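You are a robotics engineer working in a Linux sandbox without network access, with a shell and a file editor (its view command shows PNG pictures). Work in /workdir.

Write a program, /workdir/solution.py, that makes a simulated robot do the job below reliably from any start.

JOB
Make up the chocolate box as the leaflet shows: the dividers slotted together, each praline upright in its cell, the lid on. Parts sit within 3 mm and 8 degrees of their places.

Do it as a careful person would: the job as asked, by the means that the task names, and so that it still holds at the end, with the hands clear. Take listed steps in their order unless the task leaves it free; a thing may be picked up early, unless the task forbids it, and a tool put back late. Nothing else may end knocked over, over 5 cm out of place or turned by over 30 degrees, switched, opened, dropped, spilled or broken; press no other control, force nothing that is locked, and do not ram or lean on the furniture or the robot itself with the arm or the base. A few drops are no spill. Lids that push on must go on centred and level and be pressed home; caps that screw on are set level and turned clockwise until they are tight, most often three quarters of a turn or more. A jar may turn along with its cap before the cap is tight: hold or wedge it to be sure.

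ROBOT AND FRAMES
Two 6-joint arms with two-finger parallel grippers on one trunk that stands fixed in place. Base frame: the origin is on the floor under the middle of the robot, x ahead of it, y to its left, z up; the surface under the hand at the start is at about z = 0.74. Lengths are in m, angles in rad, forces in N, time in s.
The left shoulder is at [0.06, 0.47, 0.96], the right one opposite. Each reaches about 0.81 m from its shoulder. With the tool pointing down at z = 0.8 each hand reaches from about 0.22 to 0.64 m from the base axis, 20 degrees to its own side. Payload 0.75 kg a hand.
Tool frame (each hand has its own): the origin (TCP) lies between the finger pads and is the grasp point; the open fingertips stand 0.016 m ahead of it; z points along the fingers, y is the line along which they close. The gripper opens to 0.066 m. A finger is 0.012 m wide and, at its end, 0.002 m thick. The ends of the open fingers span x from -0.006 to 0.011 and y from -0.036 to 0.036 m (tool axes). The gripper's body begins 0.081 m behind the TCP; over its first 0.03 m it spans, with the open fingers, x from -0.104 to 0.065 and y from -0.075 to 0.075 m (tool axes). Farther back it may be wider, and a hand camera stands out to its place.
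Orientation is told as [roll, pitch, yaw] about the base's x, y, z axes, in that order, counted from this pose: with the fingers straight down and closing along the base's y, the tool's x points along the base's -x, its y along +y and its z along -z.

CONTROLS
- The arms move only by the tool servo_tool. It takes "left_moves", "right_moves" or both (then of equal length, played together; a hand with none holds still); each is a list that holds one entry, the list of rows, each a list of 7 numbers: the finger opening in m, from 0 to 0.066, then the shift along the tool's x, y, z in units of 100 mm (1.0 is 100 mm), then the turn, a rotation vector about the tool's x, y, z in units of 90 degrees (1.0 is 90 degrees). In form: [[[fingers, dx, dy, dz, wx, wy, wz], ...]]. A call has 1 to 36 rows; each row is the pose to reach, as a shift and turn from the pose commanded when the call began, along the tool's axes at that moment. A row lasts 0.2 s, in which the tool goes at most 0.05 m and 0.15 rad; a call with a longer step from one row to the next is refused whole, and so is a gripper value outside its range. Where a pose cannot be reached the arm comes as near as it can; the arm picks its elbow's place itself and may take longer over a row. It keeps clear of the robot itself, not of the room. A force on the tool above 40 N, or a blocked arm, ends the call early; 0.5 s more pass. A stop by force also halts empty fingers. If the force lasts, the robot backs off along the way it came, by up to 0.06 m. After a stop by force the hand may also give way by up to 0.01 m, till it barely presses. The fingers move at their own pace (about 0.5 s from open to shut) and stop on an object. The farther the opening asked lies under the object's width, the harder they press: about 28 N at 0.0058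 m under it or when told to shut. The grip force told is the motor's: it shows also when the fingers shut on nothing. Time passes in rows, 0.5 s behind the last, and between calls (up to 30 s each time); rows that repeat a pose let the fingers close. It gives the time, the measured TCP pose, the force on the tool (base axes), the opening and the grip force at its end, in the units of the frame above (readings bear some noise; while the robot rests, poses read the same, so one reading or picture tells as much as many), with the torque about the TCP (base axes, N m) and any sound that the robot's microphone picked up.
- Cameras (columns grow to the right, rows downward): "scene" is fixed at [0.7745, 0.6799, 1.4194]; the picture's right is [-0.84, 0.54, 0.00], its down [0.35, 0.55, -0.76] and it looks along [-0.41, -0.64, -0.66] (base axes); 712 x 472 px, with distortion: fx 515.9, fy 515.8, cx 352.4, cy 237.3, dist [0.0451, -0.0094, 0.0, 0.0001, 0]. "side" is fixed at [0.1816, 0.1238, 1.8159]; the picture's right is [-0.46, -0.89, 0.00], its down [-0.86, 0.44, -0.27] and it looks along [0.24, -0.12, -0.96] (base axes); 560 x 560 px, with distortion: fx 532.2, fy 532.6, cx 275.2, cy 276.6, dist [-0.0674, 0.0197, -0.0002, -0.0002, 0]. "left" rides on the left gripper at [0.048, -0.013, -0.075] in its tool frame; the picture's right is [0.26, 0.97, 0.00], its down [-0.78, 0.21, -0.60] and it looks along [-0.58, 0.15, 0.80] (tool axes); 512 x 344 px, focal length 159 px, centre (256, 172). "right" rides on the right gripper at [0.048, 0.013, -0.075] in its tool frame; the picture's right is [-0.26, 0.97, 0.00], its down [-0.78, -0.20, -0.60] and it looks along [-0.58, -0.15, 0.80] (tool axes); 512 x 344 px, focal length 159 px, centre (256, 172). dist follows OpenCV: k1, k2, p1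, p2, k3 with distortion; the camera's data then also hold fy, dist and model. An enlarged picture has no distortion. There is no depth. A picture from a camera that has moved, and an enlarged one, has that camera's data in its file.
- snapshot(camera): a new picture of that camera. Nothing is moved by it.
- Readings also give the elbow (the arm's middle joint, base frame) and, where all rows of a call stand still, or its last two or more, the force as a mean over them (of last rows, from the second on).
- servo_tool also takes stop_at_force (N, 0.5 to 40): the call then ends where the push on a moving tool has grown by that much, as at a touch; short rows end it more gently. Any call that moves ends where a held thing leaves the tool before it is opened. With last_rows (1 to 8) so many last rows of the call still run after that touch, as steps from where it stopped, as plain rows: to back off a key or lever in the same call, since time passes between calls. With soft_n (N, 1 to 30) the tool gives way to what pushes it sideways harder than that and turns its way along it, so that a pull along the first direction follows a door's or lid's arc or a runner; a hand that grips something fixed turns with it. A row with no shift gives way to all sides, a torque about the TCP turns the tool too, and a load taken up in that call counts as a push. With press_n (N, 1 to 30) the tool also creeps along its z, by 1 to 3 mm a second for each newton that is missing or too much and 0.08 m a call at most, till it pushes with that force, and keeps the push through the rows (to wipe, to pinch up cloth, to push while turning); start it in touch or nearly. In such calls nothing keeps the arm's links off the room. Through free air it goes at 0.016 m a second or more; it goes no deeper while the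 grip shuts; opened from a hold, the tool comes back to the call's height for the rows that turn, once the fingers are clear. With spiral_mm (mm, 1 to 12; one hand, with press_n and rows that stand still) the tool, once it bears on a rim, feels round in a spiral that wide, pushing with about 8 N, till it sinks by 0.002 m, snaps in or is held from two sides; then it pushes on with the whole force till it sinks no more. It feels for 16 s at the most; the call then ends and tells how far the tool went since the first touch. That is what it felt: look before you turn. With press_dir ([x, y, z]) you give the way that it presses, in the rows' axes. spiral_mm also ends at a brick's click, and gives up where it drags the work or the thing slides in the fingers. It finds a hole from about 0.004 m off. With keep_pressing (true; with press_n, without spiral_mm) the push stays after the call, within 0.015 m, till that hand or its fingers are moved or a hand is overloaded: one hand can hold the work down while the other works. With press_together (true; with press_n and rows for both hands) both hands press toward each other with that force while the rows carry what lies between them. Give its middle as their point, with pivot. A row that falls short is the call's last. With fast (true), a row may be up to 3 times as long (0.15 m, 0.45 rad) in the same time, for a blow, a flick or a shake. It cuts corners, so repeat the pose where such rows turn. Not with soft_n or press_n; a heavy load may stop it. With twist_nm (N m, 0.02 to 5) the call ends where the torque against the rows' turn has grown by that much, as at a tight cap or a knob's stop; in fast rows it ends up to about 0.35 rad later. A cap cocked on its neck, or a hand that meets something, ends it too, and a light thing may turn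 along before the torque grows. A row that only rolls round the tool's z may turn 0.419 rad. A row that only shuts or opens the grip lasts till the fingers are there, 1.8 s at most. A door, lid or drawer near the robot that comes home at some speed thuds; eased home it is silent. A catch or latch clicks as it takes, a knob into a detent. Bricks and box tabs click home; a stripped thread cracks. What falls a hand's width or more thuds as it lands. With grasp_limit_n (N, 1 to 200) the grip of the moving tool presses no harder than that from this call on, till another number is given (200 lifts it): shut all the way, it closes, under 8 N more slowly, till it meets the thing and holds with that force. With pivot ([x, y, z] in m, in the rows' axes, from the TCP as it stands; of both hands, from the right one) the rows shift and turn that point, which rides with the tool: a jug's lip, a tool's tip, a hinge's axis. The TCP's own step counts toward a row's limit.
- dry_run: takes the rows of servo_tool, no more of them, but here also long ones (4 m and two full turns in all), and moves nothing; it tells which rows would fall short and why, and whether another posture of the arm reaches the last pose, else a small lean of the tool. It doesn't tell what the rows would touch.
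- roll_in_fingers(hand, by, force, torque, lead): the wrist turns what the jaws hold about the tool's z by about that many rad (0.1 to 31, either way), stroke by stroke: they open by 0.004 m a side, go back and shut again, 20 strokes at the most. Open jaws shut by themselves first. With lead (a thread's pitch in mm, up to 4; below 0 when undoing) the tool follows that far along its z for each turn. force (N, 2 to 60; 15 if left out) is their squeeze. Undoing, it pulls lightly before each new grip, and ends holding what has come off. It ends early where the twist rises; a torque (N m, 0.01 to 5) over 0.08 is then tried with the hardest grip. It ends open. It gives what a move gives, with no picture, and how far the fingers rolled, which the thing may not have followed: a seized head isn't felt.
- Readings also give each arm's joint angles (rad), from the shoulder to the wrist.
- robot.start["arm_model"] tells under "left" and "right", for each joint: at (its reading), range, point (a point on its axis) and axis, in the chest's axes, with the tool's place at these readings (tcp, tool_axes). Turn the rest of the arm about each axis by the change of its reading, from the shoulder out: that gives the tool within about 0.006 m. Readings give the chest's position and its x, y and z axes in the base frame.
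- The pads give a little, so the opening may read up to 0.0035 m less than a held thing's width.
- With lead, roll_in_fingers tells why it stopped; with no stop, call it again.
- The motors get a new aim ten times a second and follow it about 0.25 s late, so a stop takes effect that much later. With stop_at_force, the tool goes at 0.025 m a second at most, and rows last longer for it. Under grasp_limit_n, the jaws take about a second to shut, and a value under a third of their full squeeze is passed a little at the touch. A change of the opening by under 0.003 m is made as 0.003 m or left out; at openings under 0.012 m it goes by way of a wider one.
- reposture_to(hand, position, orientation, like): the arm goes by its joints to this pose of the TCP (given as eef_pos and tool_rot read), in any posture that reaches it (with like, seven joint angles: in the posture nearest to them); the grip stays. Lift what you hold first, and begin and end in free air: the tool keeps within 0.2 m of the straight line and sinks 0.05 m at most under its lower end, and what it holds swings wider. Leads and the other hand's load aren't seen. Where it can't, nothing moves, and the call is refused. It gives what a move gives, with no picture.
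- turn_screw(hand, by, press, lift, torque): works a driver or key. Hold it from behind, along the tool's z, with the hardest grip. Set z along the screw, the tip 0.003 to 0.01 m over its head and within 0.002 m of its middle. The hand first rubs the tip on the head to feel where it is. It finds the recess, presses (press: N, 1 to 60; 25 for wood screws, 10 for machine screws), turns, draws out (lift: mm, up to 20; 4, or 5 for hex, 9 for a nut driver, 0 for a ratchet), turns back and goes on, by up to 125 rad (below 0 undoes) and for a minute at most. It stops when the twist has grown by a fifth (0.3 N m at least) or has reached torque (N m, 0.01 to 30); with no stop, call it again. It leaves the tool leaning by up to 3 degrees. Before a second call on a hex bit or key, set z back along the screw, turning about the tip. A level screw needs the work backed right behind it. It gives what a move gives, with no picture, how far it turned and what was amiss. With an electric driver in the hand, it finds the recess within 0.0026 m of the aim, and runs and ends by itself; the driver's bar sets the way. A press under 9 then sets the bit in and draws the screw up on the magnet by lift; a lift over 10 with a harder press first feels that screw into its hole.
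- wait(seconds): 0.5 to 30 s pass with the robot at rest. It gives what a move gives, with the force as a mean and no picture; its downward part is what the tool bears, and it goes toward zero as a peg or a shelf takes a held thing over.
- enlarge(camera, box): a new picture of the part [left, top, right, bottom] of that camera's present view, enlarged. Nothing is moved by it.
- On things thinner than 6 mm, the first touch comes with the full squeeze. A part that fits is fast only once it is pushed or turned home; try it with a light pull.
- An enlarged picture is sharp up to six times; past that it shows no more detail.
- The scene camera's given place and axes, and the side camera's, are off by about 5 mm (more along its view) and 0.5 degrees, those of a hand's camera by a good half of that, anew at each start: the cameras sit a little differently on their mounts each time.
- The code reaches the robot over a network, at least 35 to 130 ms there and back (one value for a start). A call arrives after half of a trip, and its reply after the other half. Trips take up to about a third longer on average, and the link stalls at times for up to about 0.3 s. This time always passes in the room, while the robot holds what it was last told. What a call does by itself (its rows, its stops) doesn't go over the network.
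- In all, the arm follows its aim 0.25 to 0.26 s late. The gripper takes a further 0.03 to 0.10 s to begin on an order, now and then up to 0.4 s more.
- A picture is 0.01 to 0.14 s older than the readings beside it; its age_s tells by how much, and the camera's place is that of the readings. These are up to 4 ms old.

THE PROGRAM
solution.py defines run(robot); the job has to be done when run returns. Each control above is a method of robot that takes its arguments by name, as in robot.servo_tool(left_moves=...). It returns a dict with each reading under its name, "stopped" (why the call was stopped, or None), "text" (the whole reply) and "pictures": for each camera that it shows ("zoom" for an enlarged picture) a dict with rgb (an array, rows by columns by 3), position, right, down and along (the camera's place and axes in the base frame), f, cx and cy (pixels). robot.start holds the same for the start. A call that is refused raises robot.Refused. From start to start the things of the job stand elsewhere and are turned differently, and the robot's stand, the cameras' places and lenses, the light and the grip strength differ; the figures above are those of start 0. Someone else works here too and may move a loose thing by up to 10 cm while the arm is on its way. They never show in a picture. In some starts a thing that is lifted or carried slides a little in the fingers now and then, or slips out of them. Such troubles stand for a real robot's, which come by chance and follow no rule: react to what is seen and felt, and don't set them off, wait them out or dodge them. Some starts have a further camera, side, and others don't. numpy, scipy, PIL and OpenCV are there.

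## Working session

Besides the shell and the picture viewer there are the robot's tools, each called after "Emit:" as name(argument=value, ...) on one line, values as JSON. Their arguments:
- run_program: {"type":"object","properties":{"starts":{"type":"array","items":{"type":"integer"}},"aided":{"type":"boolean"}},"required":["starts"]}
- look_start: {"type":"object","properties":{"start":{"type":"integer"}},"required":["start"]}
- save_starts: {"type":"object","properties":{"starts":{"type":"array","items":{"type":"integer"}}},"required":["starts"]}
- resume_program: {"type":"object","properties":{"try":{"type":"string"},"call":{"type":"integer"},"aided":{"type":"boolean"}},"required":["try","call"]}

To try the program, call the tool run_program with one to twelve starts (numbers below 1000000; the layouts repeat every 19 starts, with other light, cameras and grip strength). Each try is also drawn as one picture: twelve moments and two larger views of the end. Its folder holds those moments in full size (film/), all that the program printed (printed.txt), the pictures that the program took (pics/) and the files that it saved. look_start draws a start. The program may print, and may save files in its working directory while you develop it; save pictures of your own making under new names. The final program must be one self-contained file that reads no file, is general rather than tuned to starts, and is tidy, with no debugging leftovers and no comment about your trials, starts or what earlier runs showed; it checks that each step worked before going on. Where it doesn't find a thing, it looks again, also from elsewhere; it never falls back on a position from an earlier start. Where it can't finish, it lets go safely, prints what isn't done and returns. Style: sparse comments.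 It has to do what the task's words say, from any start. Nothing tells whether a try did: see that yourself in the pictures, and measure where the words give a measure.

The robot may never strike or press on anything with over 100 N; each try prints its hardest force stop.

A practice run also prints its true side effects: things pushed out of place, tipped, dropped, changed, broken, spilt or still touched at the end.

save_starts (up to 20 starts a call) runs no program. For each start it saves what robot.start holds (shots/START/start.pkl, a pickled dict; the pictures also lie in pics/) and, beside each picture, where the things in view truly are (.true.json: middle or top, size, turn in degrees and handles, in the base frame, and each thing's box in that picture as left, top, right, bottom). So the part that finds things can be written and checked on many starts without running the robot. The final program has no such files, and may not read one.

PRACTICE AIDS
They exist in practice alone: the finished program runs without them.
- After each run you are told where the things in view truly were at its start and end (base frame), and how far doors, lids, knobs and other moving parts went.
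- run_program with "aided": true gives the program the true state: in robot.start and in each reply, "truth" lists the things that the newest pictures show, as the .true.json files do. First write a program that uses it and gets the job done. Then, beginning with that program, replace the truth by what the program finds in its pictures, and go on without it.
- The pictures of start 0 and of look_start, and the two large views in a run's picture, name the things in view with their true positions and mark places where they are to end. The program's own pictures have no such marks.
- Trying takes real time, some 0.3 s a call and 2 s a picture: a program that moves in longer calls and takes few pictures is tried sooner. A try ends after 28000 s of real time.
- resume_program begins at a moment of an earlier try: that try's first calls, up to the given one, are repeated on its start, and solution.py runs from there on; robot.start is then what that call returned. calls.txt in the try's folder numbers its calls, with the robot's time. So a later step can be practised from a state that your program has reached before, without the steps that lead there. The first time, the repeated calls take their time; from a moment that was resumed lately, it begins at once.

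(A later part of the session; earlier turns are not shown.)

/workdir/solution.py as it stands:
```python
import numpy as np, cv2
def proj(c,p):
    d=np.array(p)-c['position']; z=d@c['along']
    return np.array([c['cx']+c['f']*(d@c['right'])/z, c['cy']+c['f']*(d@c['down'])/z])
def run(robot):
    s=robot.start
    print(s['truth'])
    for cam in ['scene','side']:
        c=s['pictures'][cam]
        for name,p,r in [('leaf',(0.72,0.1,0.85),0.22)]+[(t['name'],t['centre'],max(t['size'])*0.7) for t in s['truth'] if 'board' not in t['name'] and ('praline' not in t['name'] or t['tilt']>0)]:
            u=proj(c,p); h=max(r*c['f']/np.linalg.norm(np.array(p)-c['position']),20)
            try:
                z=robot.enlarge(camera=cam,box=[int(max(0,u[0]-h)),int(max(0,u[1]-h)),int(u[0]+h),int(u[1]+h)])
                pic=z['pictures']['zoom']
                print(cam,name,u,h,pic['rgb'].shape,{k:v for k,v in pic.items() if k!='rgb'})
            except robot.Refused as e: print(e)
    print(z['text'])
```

View /workdir/v/z1.png

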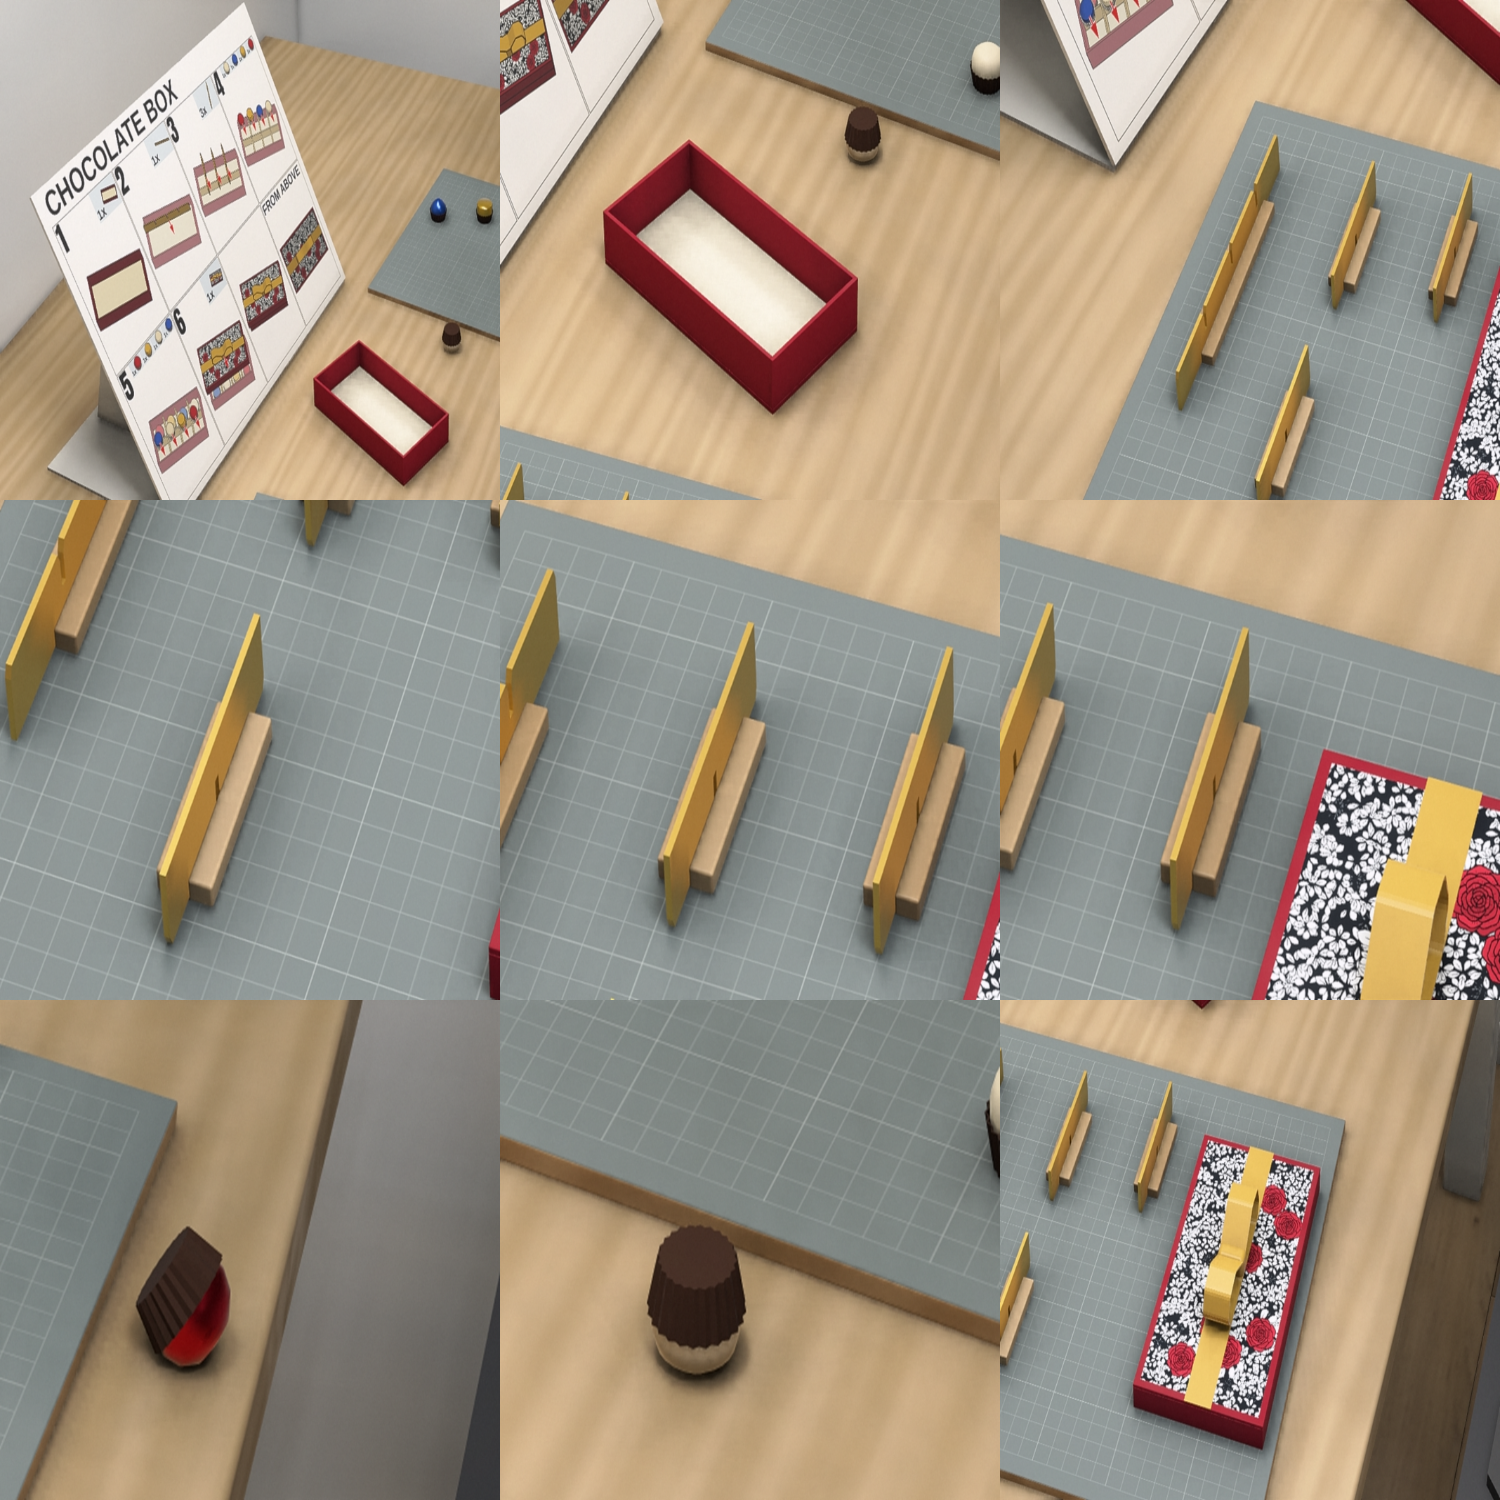

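View /workdir/v/z2.png

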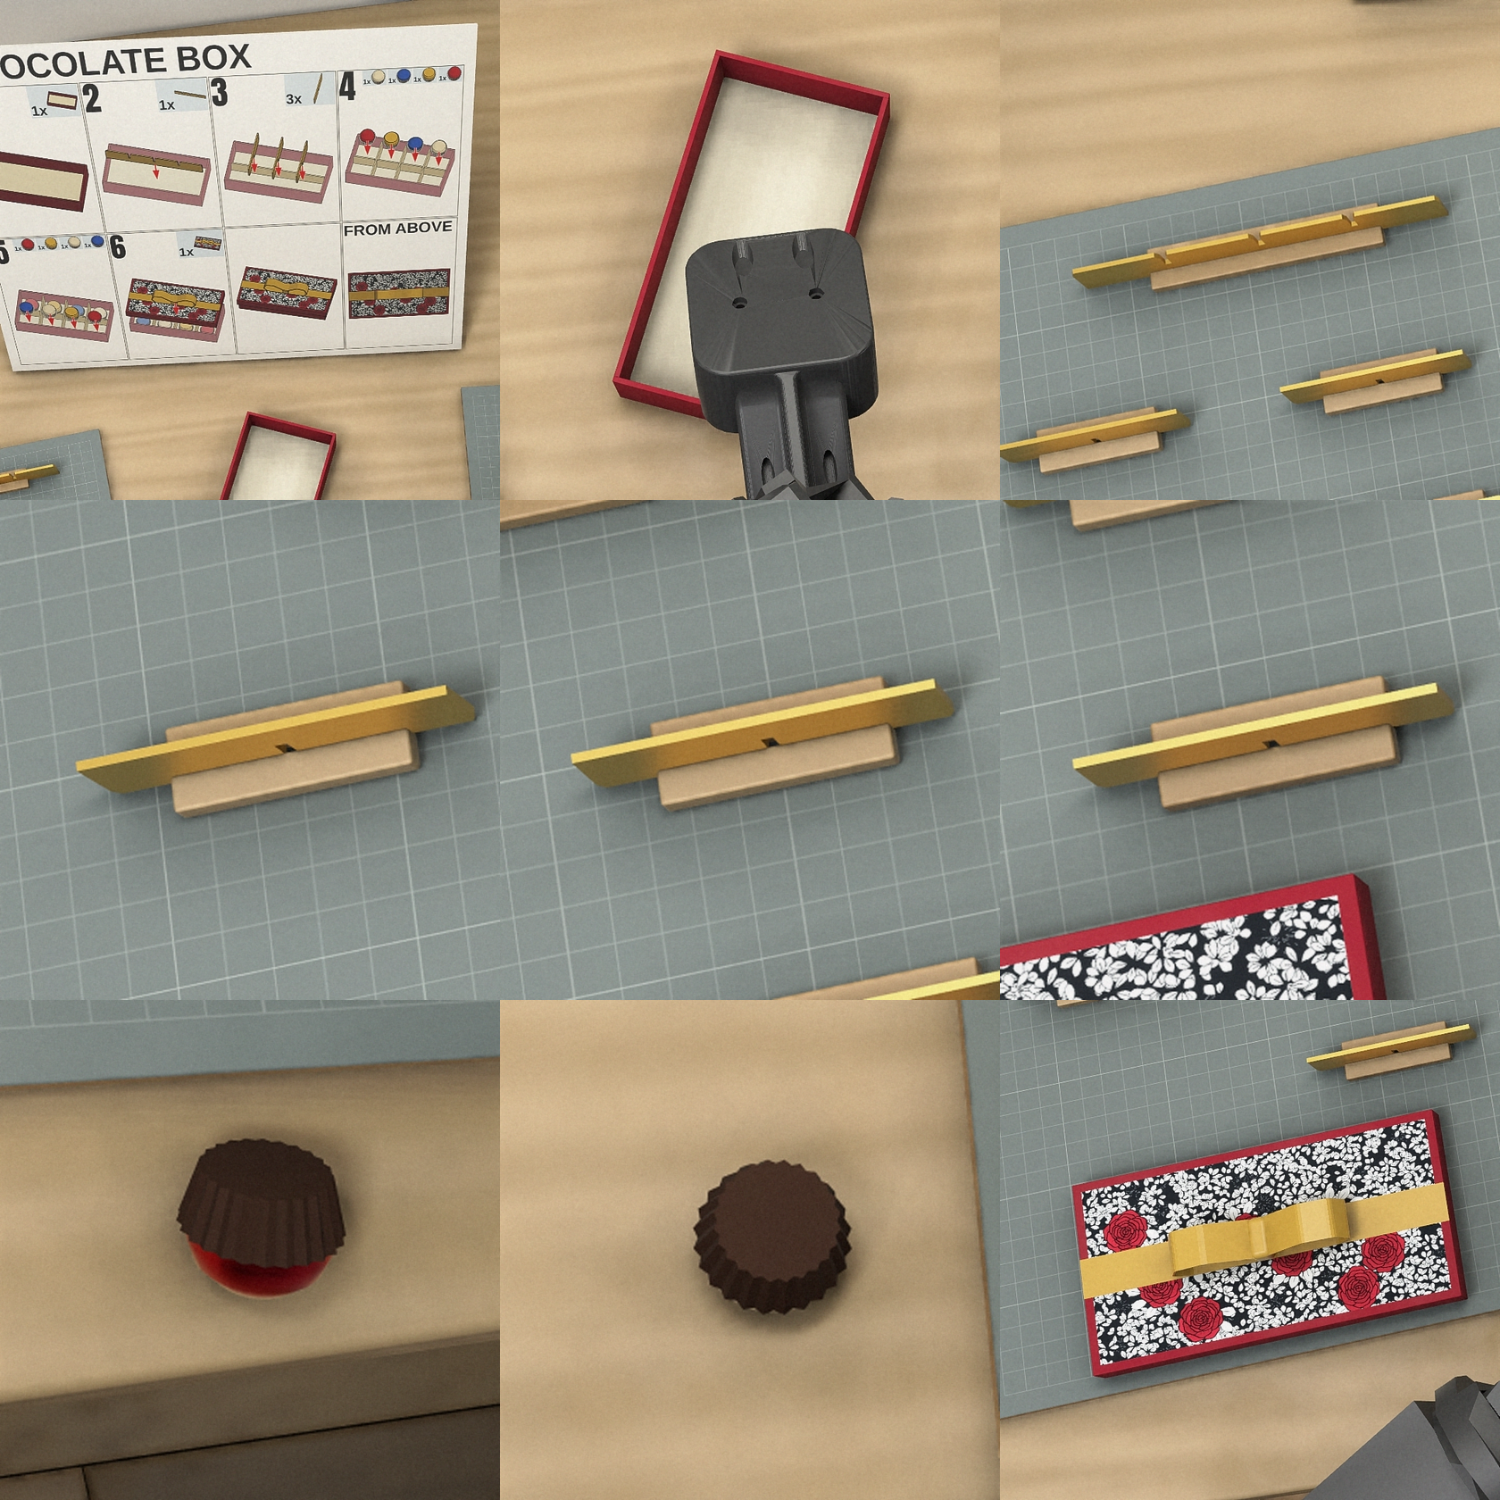

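```bash
cd /workdir; python3 -c "
import cv2,numpy as np
ims=[]
for i in range(19):
    im=cv2.imread(f'shots/{i}/pics/000_side.png')
    im=cv2.resize(im,(450,450),interpolation=cv2.INTER_AREA)
    cv2.putText(im,str(i),(5,30),0,1,(0,255,0),2)
    ims.append(im)
ims.append(ims[0]*0)
cv2.imwrite(f'v/side_a.png',np.vstack([np.hstack(ims[4*r:4*r+4]) for r in range(5)]))
"
```

```text
(no output)
```

View /workdir/v/side_a.png

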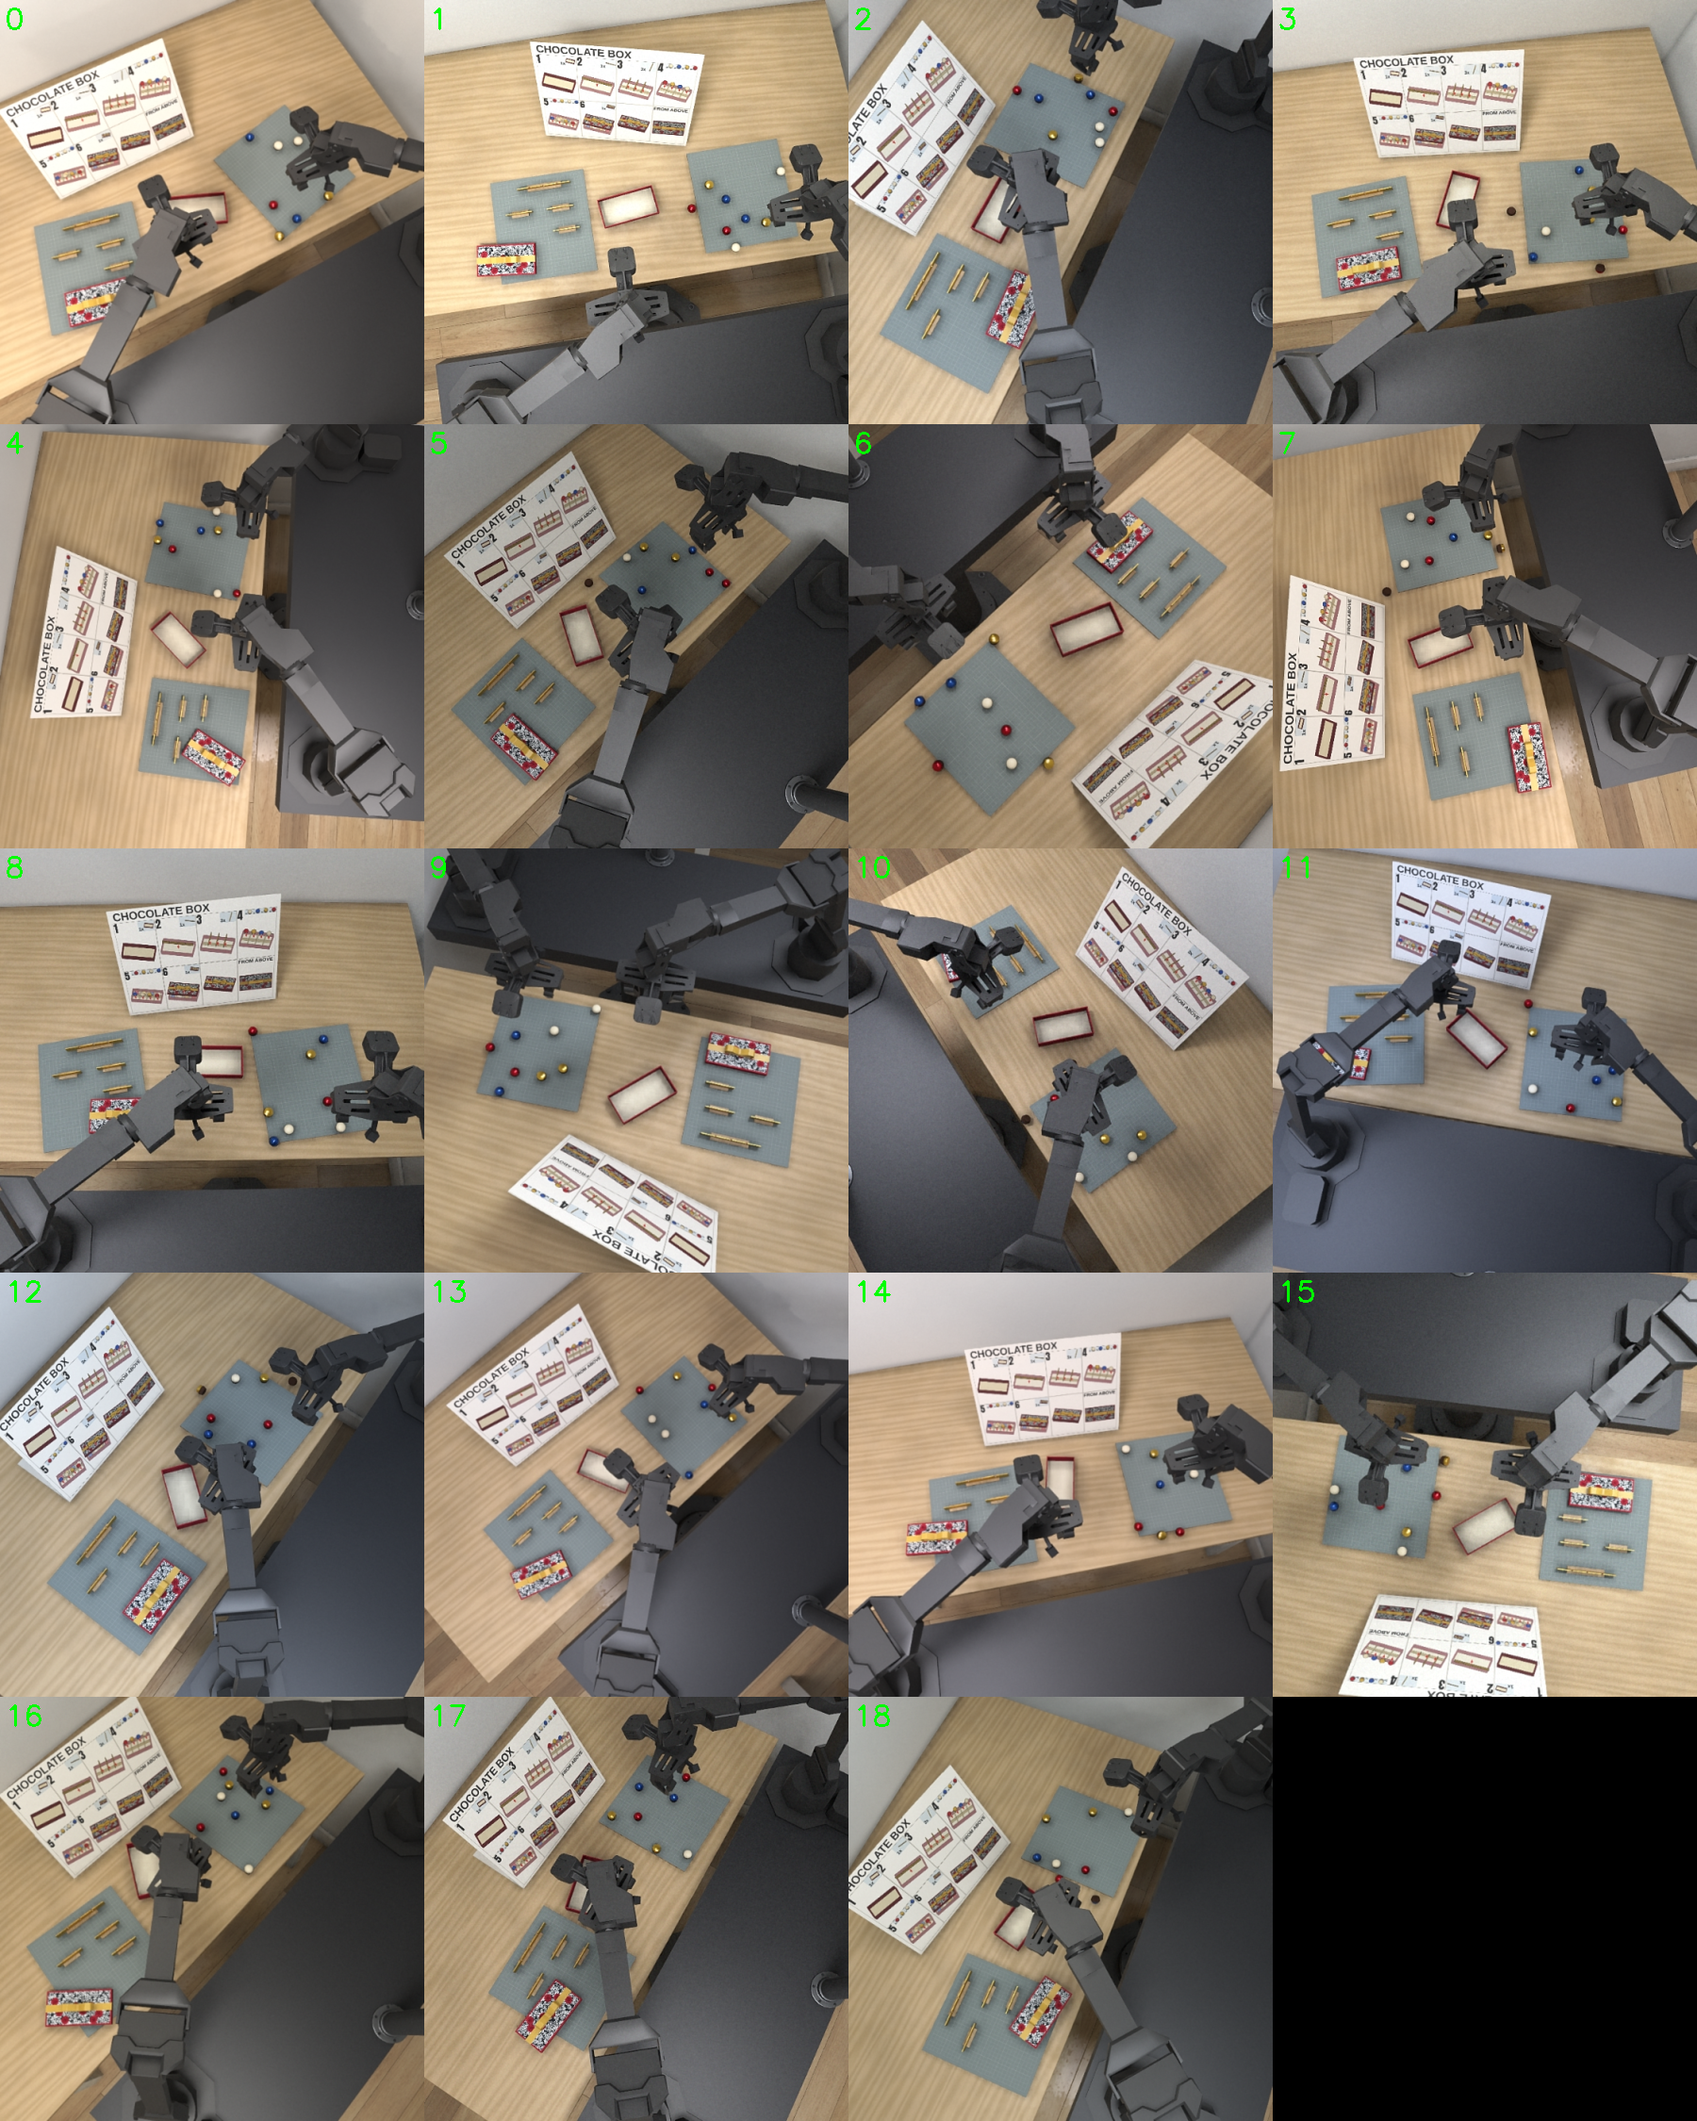

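View /workdir/runs/002_start3/film.png

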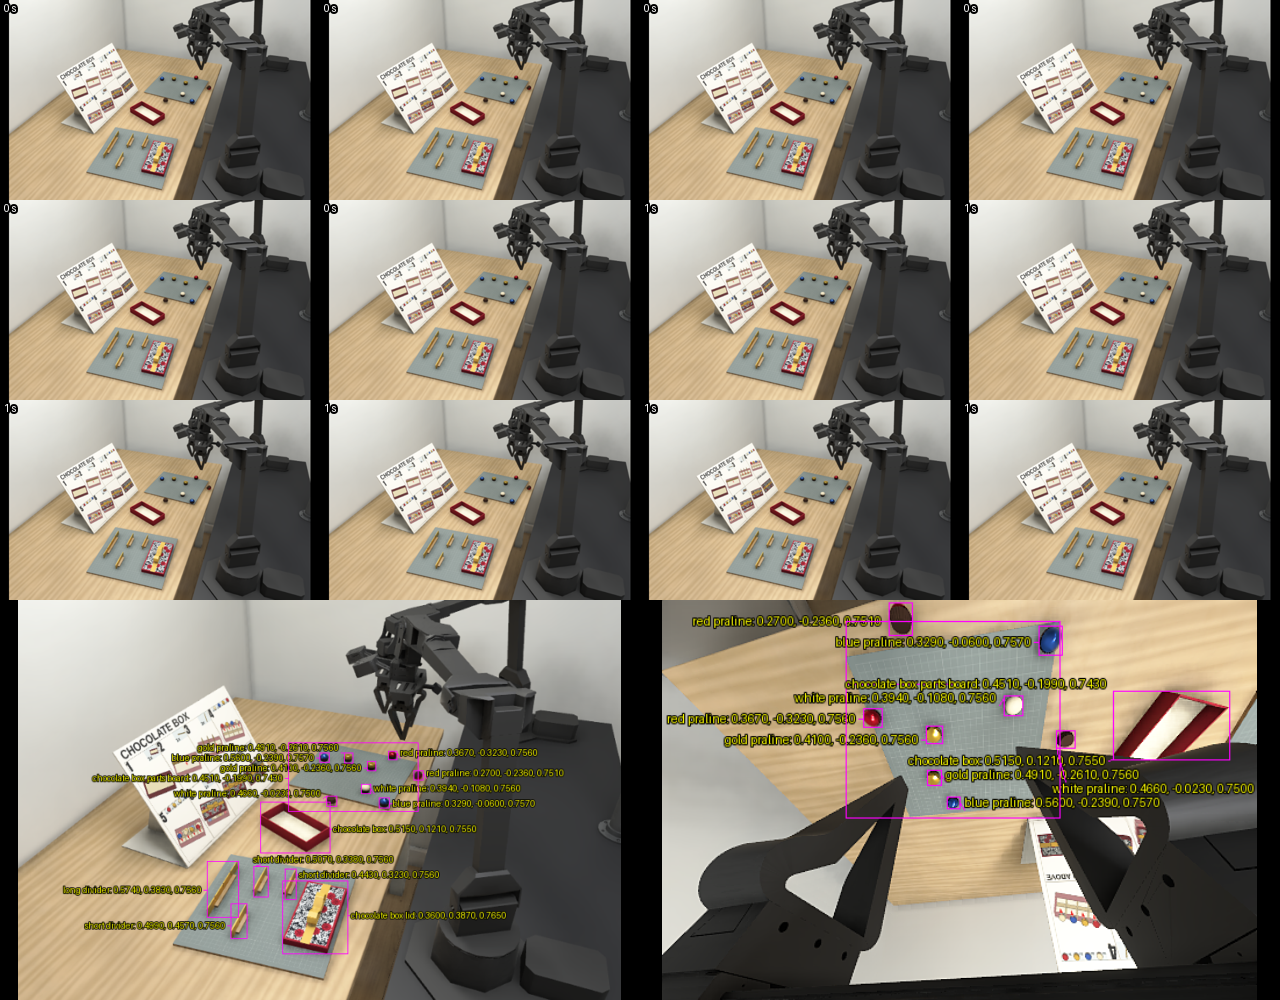

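```bash
cd /workdir; mkdir -p dev; cat > dev/base0.py <<'E'
import numpy as np, cv2, pickle, time
from scipy.spatial.transform import Rotation as Rot
R0=np.diag([-1.,1,-1])
def eul(r): return Rot.from_euler('xyz',r).as_matrix()@R0
def rv(v): return Rot.from_rotvec(v).as_matrix()
def lg(R): return Rot.from_matrix(R).as_rotvec()
LOG=[]
class Arm:
    def __init__(s,robot,side):
        s.robot,s.side=robot,side; s.read(robot.start); s.cp,s.cR=s.p.copy(),s.R.copy(); s.gap=0.066
    def read(s,r):
        s.p=np.array(r[s.side+'_eef_pos']); s.R=eul(r[s.side+'_tool_rot']); s.r=r
    def rows(s,poses):
        return [[s.gap,*(s.cR.T@(p-s.cp)*10),*(lg(s.cR.T@R)/(np.pi/2))] for p,R in poses]
    def send(s,poses,**kw):
        r=s.robot.servo_tool(**{s.side+'_moves':[s.rows(poses)]},**kw)
        s.cp,s.cR=np.array(poses[-1][0],float),poses[-1][1]; s.read(r)
        LOG.append((s.side,s.cp.copy(),s.cR.copy(),{k:v for k,v in r.items() if k!='pictures'}))
        return r
    def go(s,p,R=None,step=0.03,hold=0,**kw):
        p=np.array(p,float); R=s.cR if R is None else R
        w=lg(R@s.cR.T)
        n=int(max(1,np.ceil(np.linalg.norm(p-s.cp)/step),np.ceil(np.linalg.norm(w)/0.13)))
        return s.send([(s.cp+(p-s.cp)*k/n,rv(w*k/n)@s.cR) for k in list(range(1,n+1))+[n]*hold],**kw)
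    def show(s,tag=''):
        print(tag,'t',s.r['t'],'cmd',(s.cp*1e3).round(1),'err',((s.p-s.cp)*1e3).round(1),'rot',np.degrees(lg(s.R@s.cR.T)).round(2),'F',s.r[s.side+'_wrist_force'],s.r[s.side+'_joint angles'],s.r['stopped'])
E
cat dev/base0.py > solution.py; cat >> solution.py <<'E'
def run(robot):
    T={t['name']:t for t in robot.start['truth']}
    L=Arm(robot,'left')
    b=np.array(T['chocolate box']['centre'])
    t0=time.time()
    r=L.go([b[0],b[1],0.86],R0); L.show('above'); print(r['text'], r.keys(), r['pictures'].keys() if 'pictures' in r else None, time.time()-t0)
    r=robot.wait(seconds=2); L.read(r); L.show('wait')
    robot.snapshot(camera='left')
    L.go([b[0],b[1],0.81]); L.show('low')
    robot.snapshot(camera='left')
    t0=time.time()
    for ax in range(3):
        for sg in (1,-1):
            for k in range(10):
                L.go(L.cp+np.eye(3)[ax]*0.001*sg); L.show(f'ax{ax} {sg}')
    print(time.time()-t0)
    pickle.dump(LOG,open('log.pkl','wb'))
E
```

```text
(no output)
```

Emit:
run_program(starts=[2], aided=true)

```text
start 2: the program ran to its end; ended at 52 s after 65 calls; force stops 0; side effects: none; picture: runs/003_start2/film.png
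truly, at the start (base frame, m): chocolate box middle [0.465, 0.044, 0.755], turned -91.0 degrees; long divider middle [0.55, 0.292, 0.756], turned -90.0 degrees; short divider middle [0.48, 0.372, 0.756], turned -90.0 degrees; short divider middle [0.479, 0.252, 0.756], turned -90.0 degrees; short divider middle [0.414, 0.243, 0.756], turned -90.0 degrees; red praline middle [0.318, -0.335, 0.756], turned 123.0 degrees; gold praline middle [0.449, -0.388, 0.753], turned -113.0 degrees; blue praline middle [0.52, -0.281, 0.757], turned -40.0 degrees; white praline middle [0.332, -0.274, 0.756], turned 103.0 degrees; blue praline middle [0.396, -0.355, 0.757], turned -33.0 degrees; white praline middle [0.313, -0.232, 0.756], turned -174.0 degrees; gold praline middle [0.435, -0.196, 0.756], turned -34.0 degrees; red praline middle [0.586, -0.277, 0.756], turned 94.0 degrees; chocolate box lid middle [0.312, 0.249, 0.764], turned 93.0 degrees; chocolate box parts board middle [0.448, -0.24, 0.743], turned -90.0 degrees; chocolate box parts board middle [0.435, 0.313, 0.746], turned -90.0 degrees
truly, at the end (base frame, m): chocolate box middle [0.465, 0.044, 0.755], turned -91.0 degrees; long divider middle [0.55, 0.292, 0.756], turned -90.0 degrees; short divider middle [0.48, 0.372, 0.756], turned -90.0 degrees; short divider middle [0.479, 0.252, 0.756], turned -90.0 degrees; short divider middle [0.414, 0.243, 0.756], turned -90.0 degrees; red praline middle [0.318, -0.335, 0.756], turned 123.0 degrees; gold praline middle [0.449, -0.388, 0.753], turned -113.0 degrees; blue praline middle [0.52, -0.281, 0.757], turned -40.0 degrees; white praline middle [0.332, -0.274, 0.756], turned 103.0 degrees; blue praline middle [0.396, -0.355, 0.757], turned -33.0 degrees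; white praline middle [0.313, -0.232, 0.756], turned -174.0 degrees; gold praline middle [0.435, -0.196, 0.756], turned -34.0 degrees; red praline middle [0.586, -0.277, 0.756], turned 94.0 degrees; chocolate box lid middle [0.312, 0.249, 0.764], turned 93.0 degrees; chocolate box leaflet middle [0.722, -0.006, 0.873], turned -91.0 degrees; chocolate box parts board middle [0.435, 0.313, 0.746], turned -90.0 degrees
  0.2] rot [-0.11 -0.11  0.17] F [-4.0, 4.9, 0.9] [0.81, 1.059, 0.0, 0.648, 0.0, 1.433, 0.812] None
ax2 1 t 40.1 cmd [465.  44. 815.] err [ 0.8 -0.1  2. ] rot [-0.11 -0.11  0.17] F [-13.7, 14.2, -0.2] [0.81, 1.059, 0.0, 0.639, 0.0, 1.442, 0.812] None
ax2 1 t 40.9 cmd [465.  44. 816.] err [ 0.8 -0.2  1.1] rot [-0.11 -0.    0.23] F [3.2, -3.6, 2.5] [0.81, 1.061, 0.0, 0.637, 0.0, 1.443, 0.812] None
ax2 1 t 41.6 cmd [465.  44. 817.] err [ 0.7 -0.2 -0. ] rot [ 0.   -0.    0.23] F [-0.1, -0.4, 0.6] [0.81, 1.059, 0.0, 0.637, 0.0, 1.443, 0.812] None
ax2 1 t 42.4 cmd [465.  44. 818.] err [ 0.7 -0.1 -1. ] rot [ 0.   -0.    0.23] F [0.7, 0.2, 0.7] [0.81, 1.059, 0.0, 0.637, 0.0, 1.443, 0.812] None
ax2 1 t 43.1 cmd [465.  44. 819.] err [ 0.4  0.1 -2. ] rot [0.11 0.11 0.17] F [0.2, -0.1, -1.1] [0.81, 1.059, 0.0, 0.637, 0.0, 1.445, 0.812] None
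ax2 1 t 43.9 cmd [465.  44. 820.] err [ 0.1  0.5 -1.9] rot [0.23 0.23 0.17] F [-11.2, 11.8, -1.0] [0.81, 1.059, 0.0, 0.635, 0.0, 1.452, 0.812] None
ax2 -1 t 44.7 cmd [465.  44. 819.] err [ 0.8 -0.3  0.8] rot [ 0.   -0.    0.17] F [-13.0, 13.5, -0.6] [0.81, 1.059, 0.0, 0.63, 0.0, 1.454, 0.812] None
ax2 -1 t 45.4 cmd [465.  44. 818.] err [ 1.1 -0.5  0.7] rot [-0.11 -0.    0.23] F [7.7, -6.1, 1.4] [0.81, 1.061, 0.0, 0.632, 0.0, 1.45, 0.812] None
ax2 -1 t 46.2 cmd [465.  44. 817.] err [ 1.1 -0.5  1.5] rot [-0.11 -0.11  0.23] F [3.3, -3.2, 2.4] [0.81, 1.061, 0.0, 0.632, 0.0, 1.449, 0.812] None
ax2 -1 t 46.9 cmd [465.  44. 816.] err [ 1.3 -0.8  2.4] rot [-0.11 -0.11  0.23] F [3.6, -3.4, 2.3] [0.81, 1.061, 0.0, 0.632, 0.0, 1.447, 0.812] None
ax2 -1 t 47.7 cmd [465.  44. 815.] err [ 1.3 -0.8  3.3] rot [-0.23 -0.12  0.23] F [-5.8, 7.7, 0.3] [0.81, 1.059, 0.0, 0.632, 0.0, 1.445, 0.812] None
ax2 -1 t 48.5 cmd [465.  44. 814.] err [ 1.3 -0.8  4.2] rot [-0.11 -0.11  0.23] F [-3.4, 2.2, 2.3] [0.81, 1.061, 0.0, 0.632, 0.0, 1.445, 0.812] None
ax2 -1 t 49.2 cmd [465.  44. 813.] err [ 1.3 -1.2  5.2] rot [-0.17 -0.17  0.23] F [-2.2, 3.4, 2.3] [0.81, 1.061, 0.0, 0.632, 0.0, 1.443, 0.812] None
ax2 -1 t 50.0 cmd [465.  44. 812.] err [ 1.3 -1.   3.6] rot [-0.17 -0.17  0.23] F [5.5, -5.2, 1.6] [0.81, 1.061, 0.0, 0.639, 0.0, 1.435, 0.812] None
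ax2 -1 t 50.7 cmd [465.  44. 811.] err [ 1.2 -1.   3.4] rot [-0.17 -0.17  0.23] F [4.9, -5.1, 1.7] [0.81, 1.061, 0.0, 0.642, 0.0, 1.433, 0.812] None
ax2 -1 t 51.5 cmd [465.  44. 810.] err [ 1.2 -0.9  4.3] rot [-0.17 -0.17  0.11] F [-10.0, 11.1, 2.4] [0.81, 1.061, 0.0, 0.644, 0.0, 1.431, 0.812] None
39.03159308433533
```

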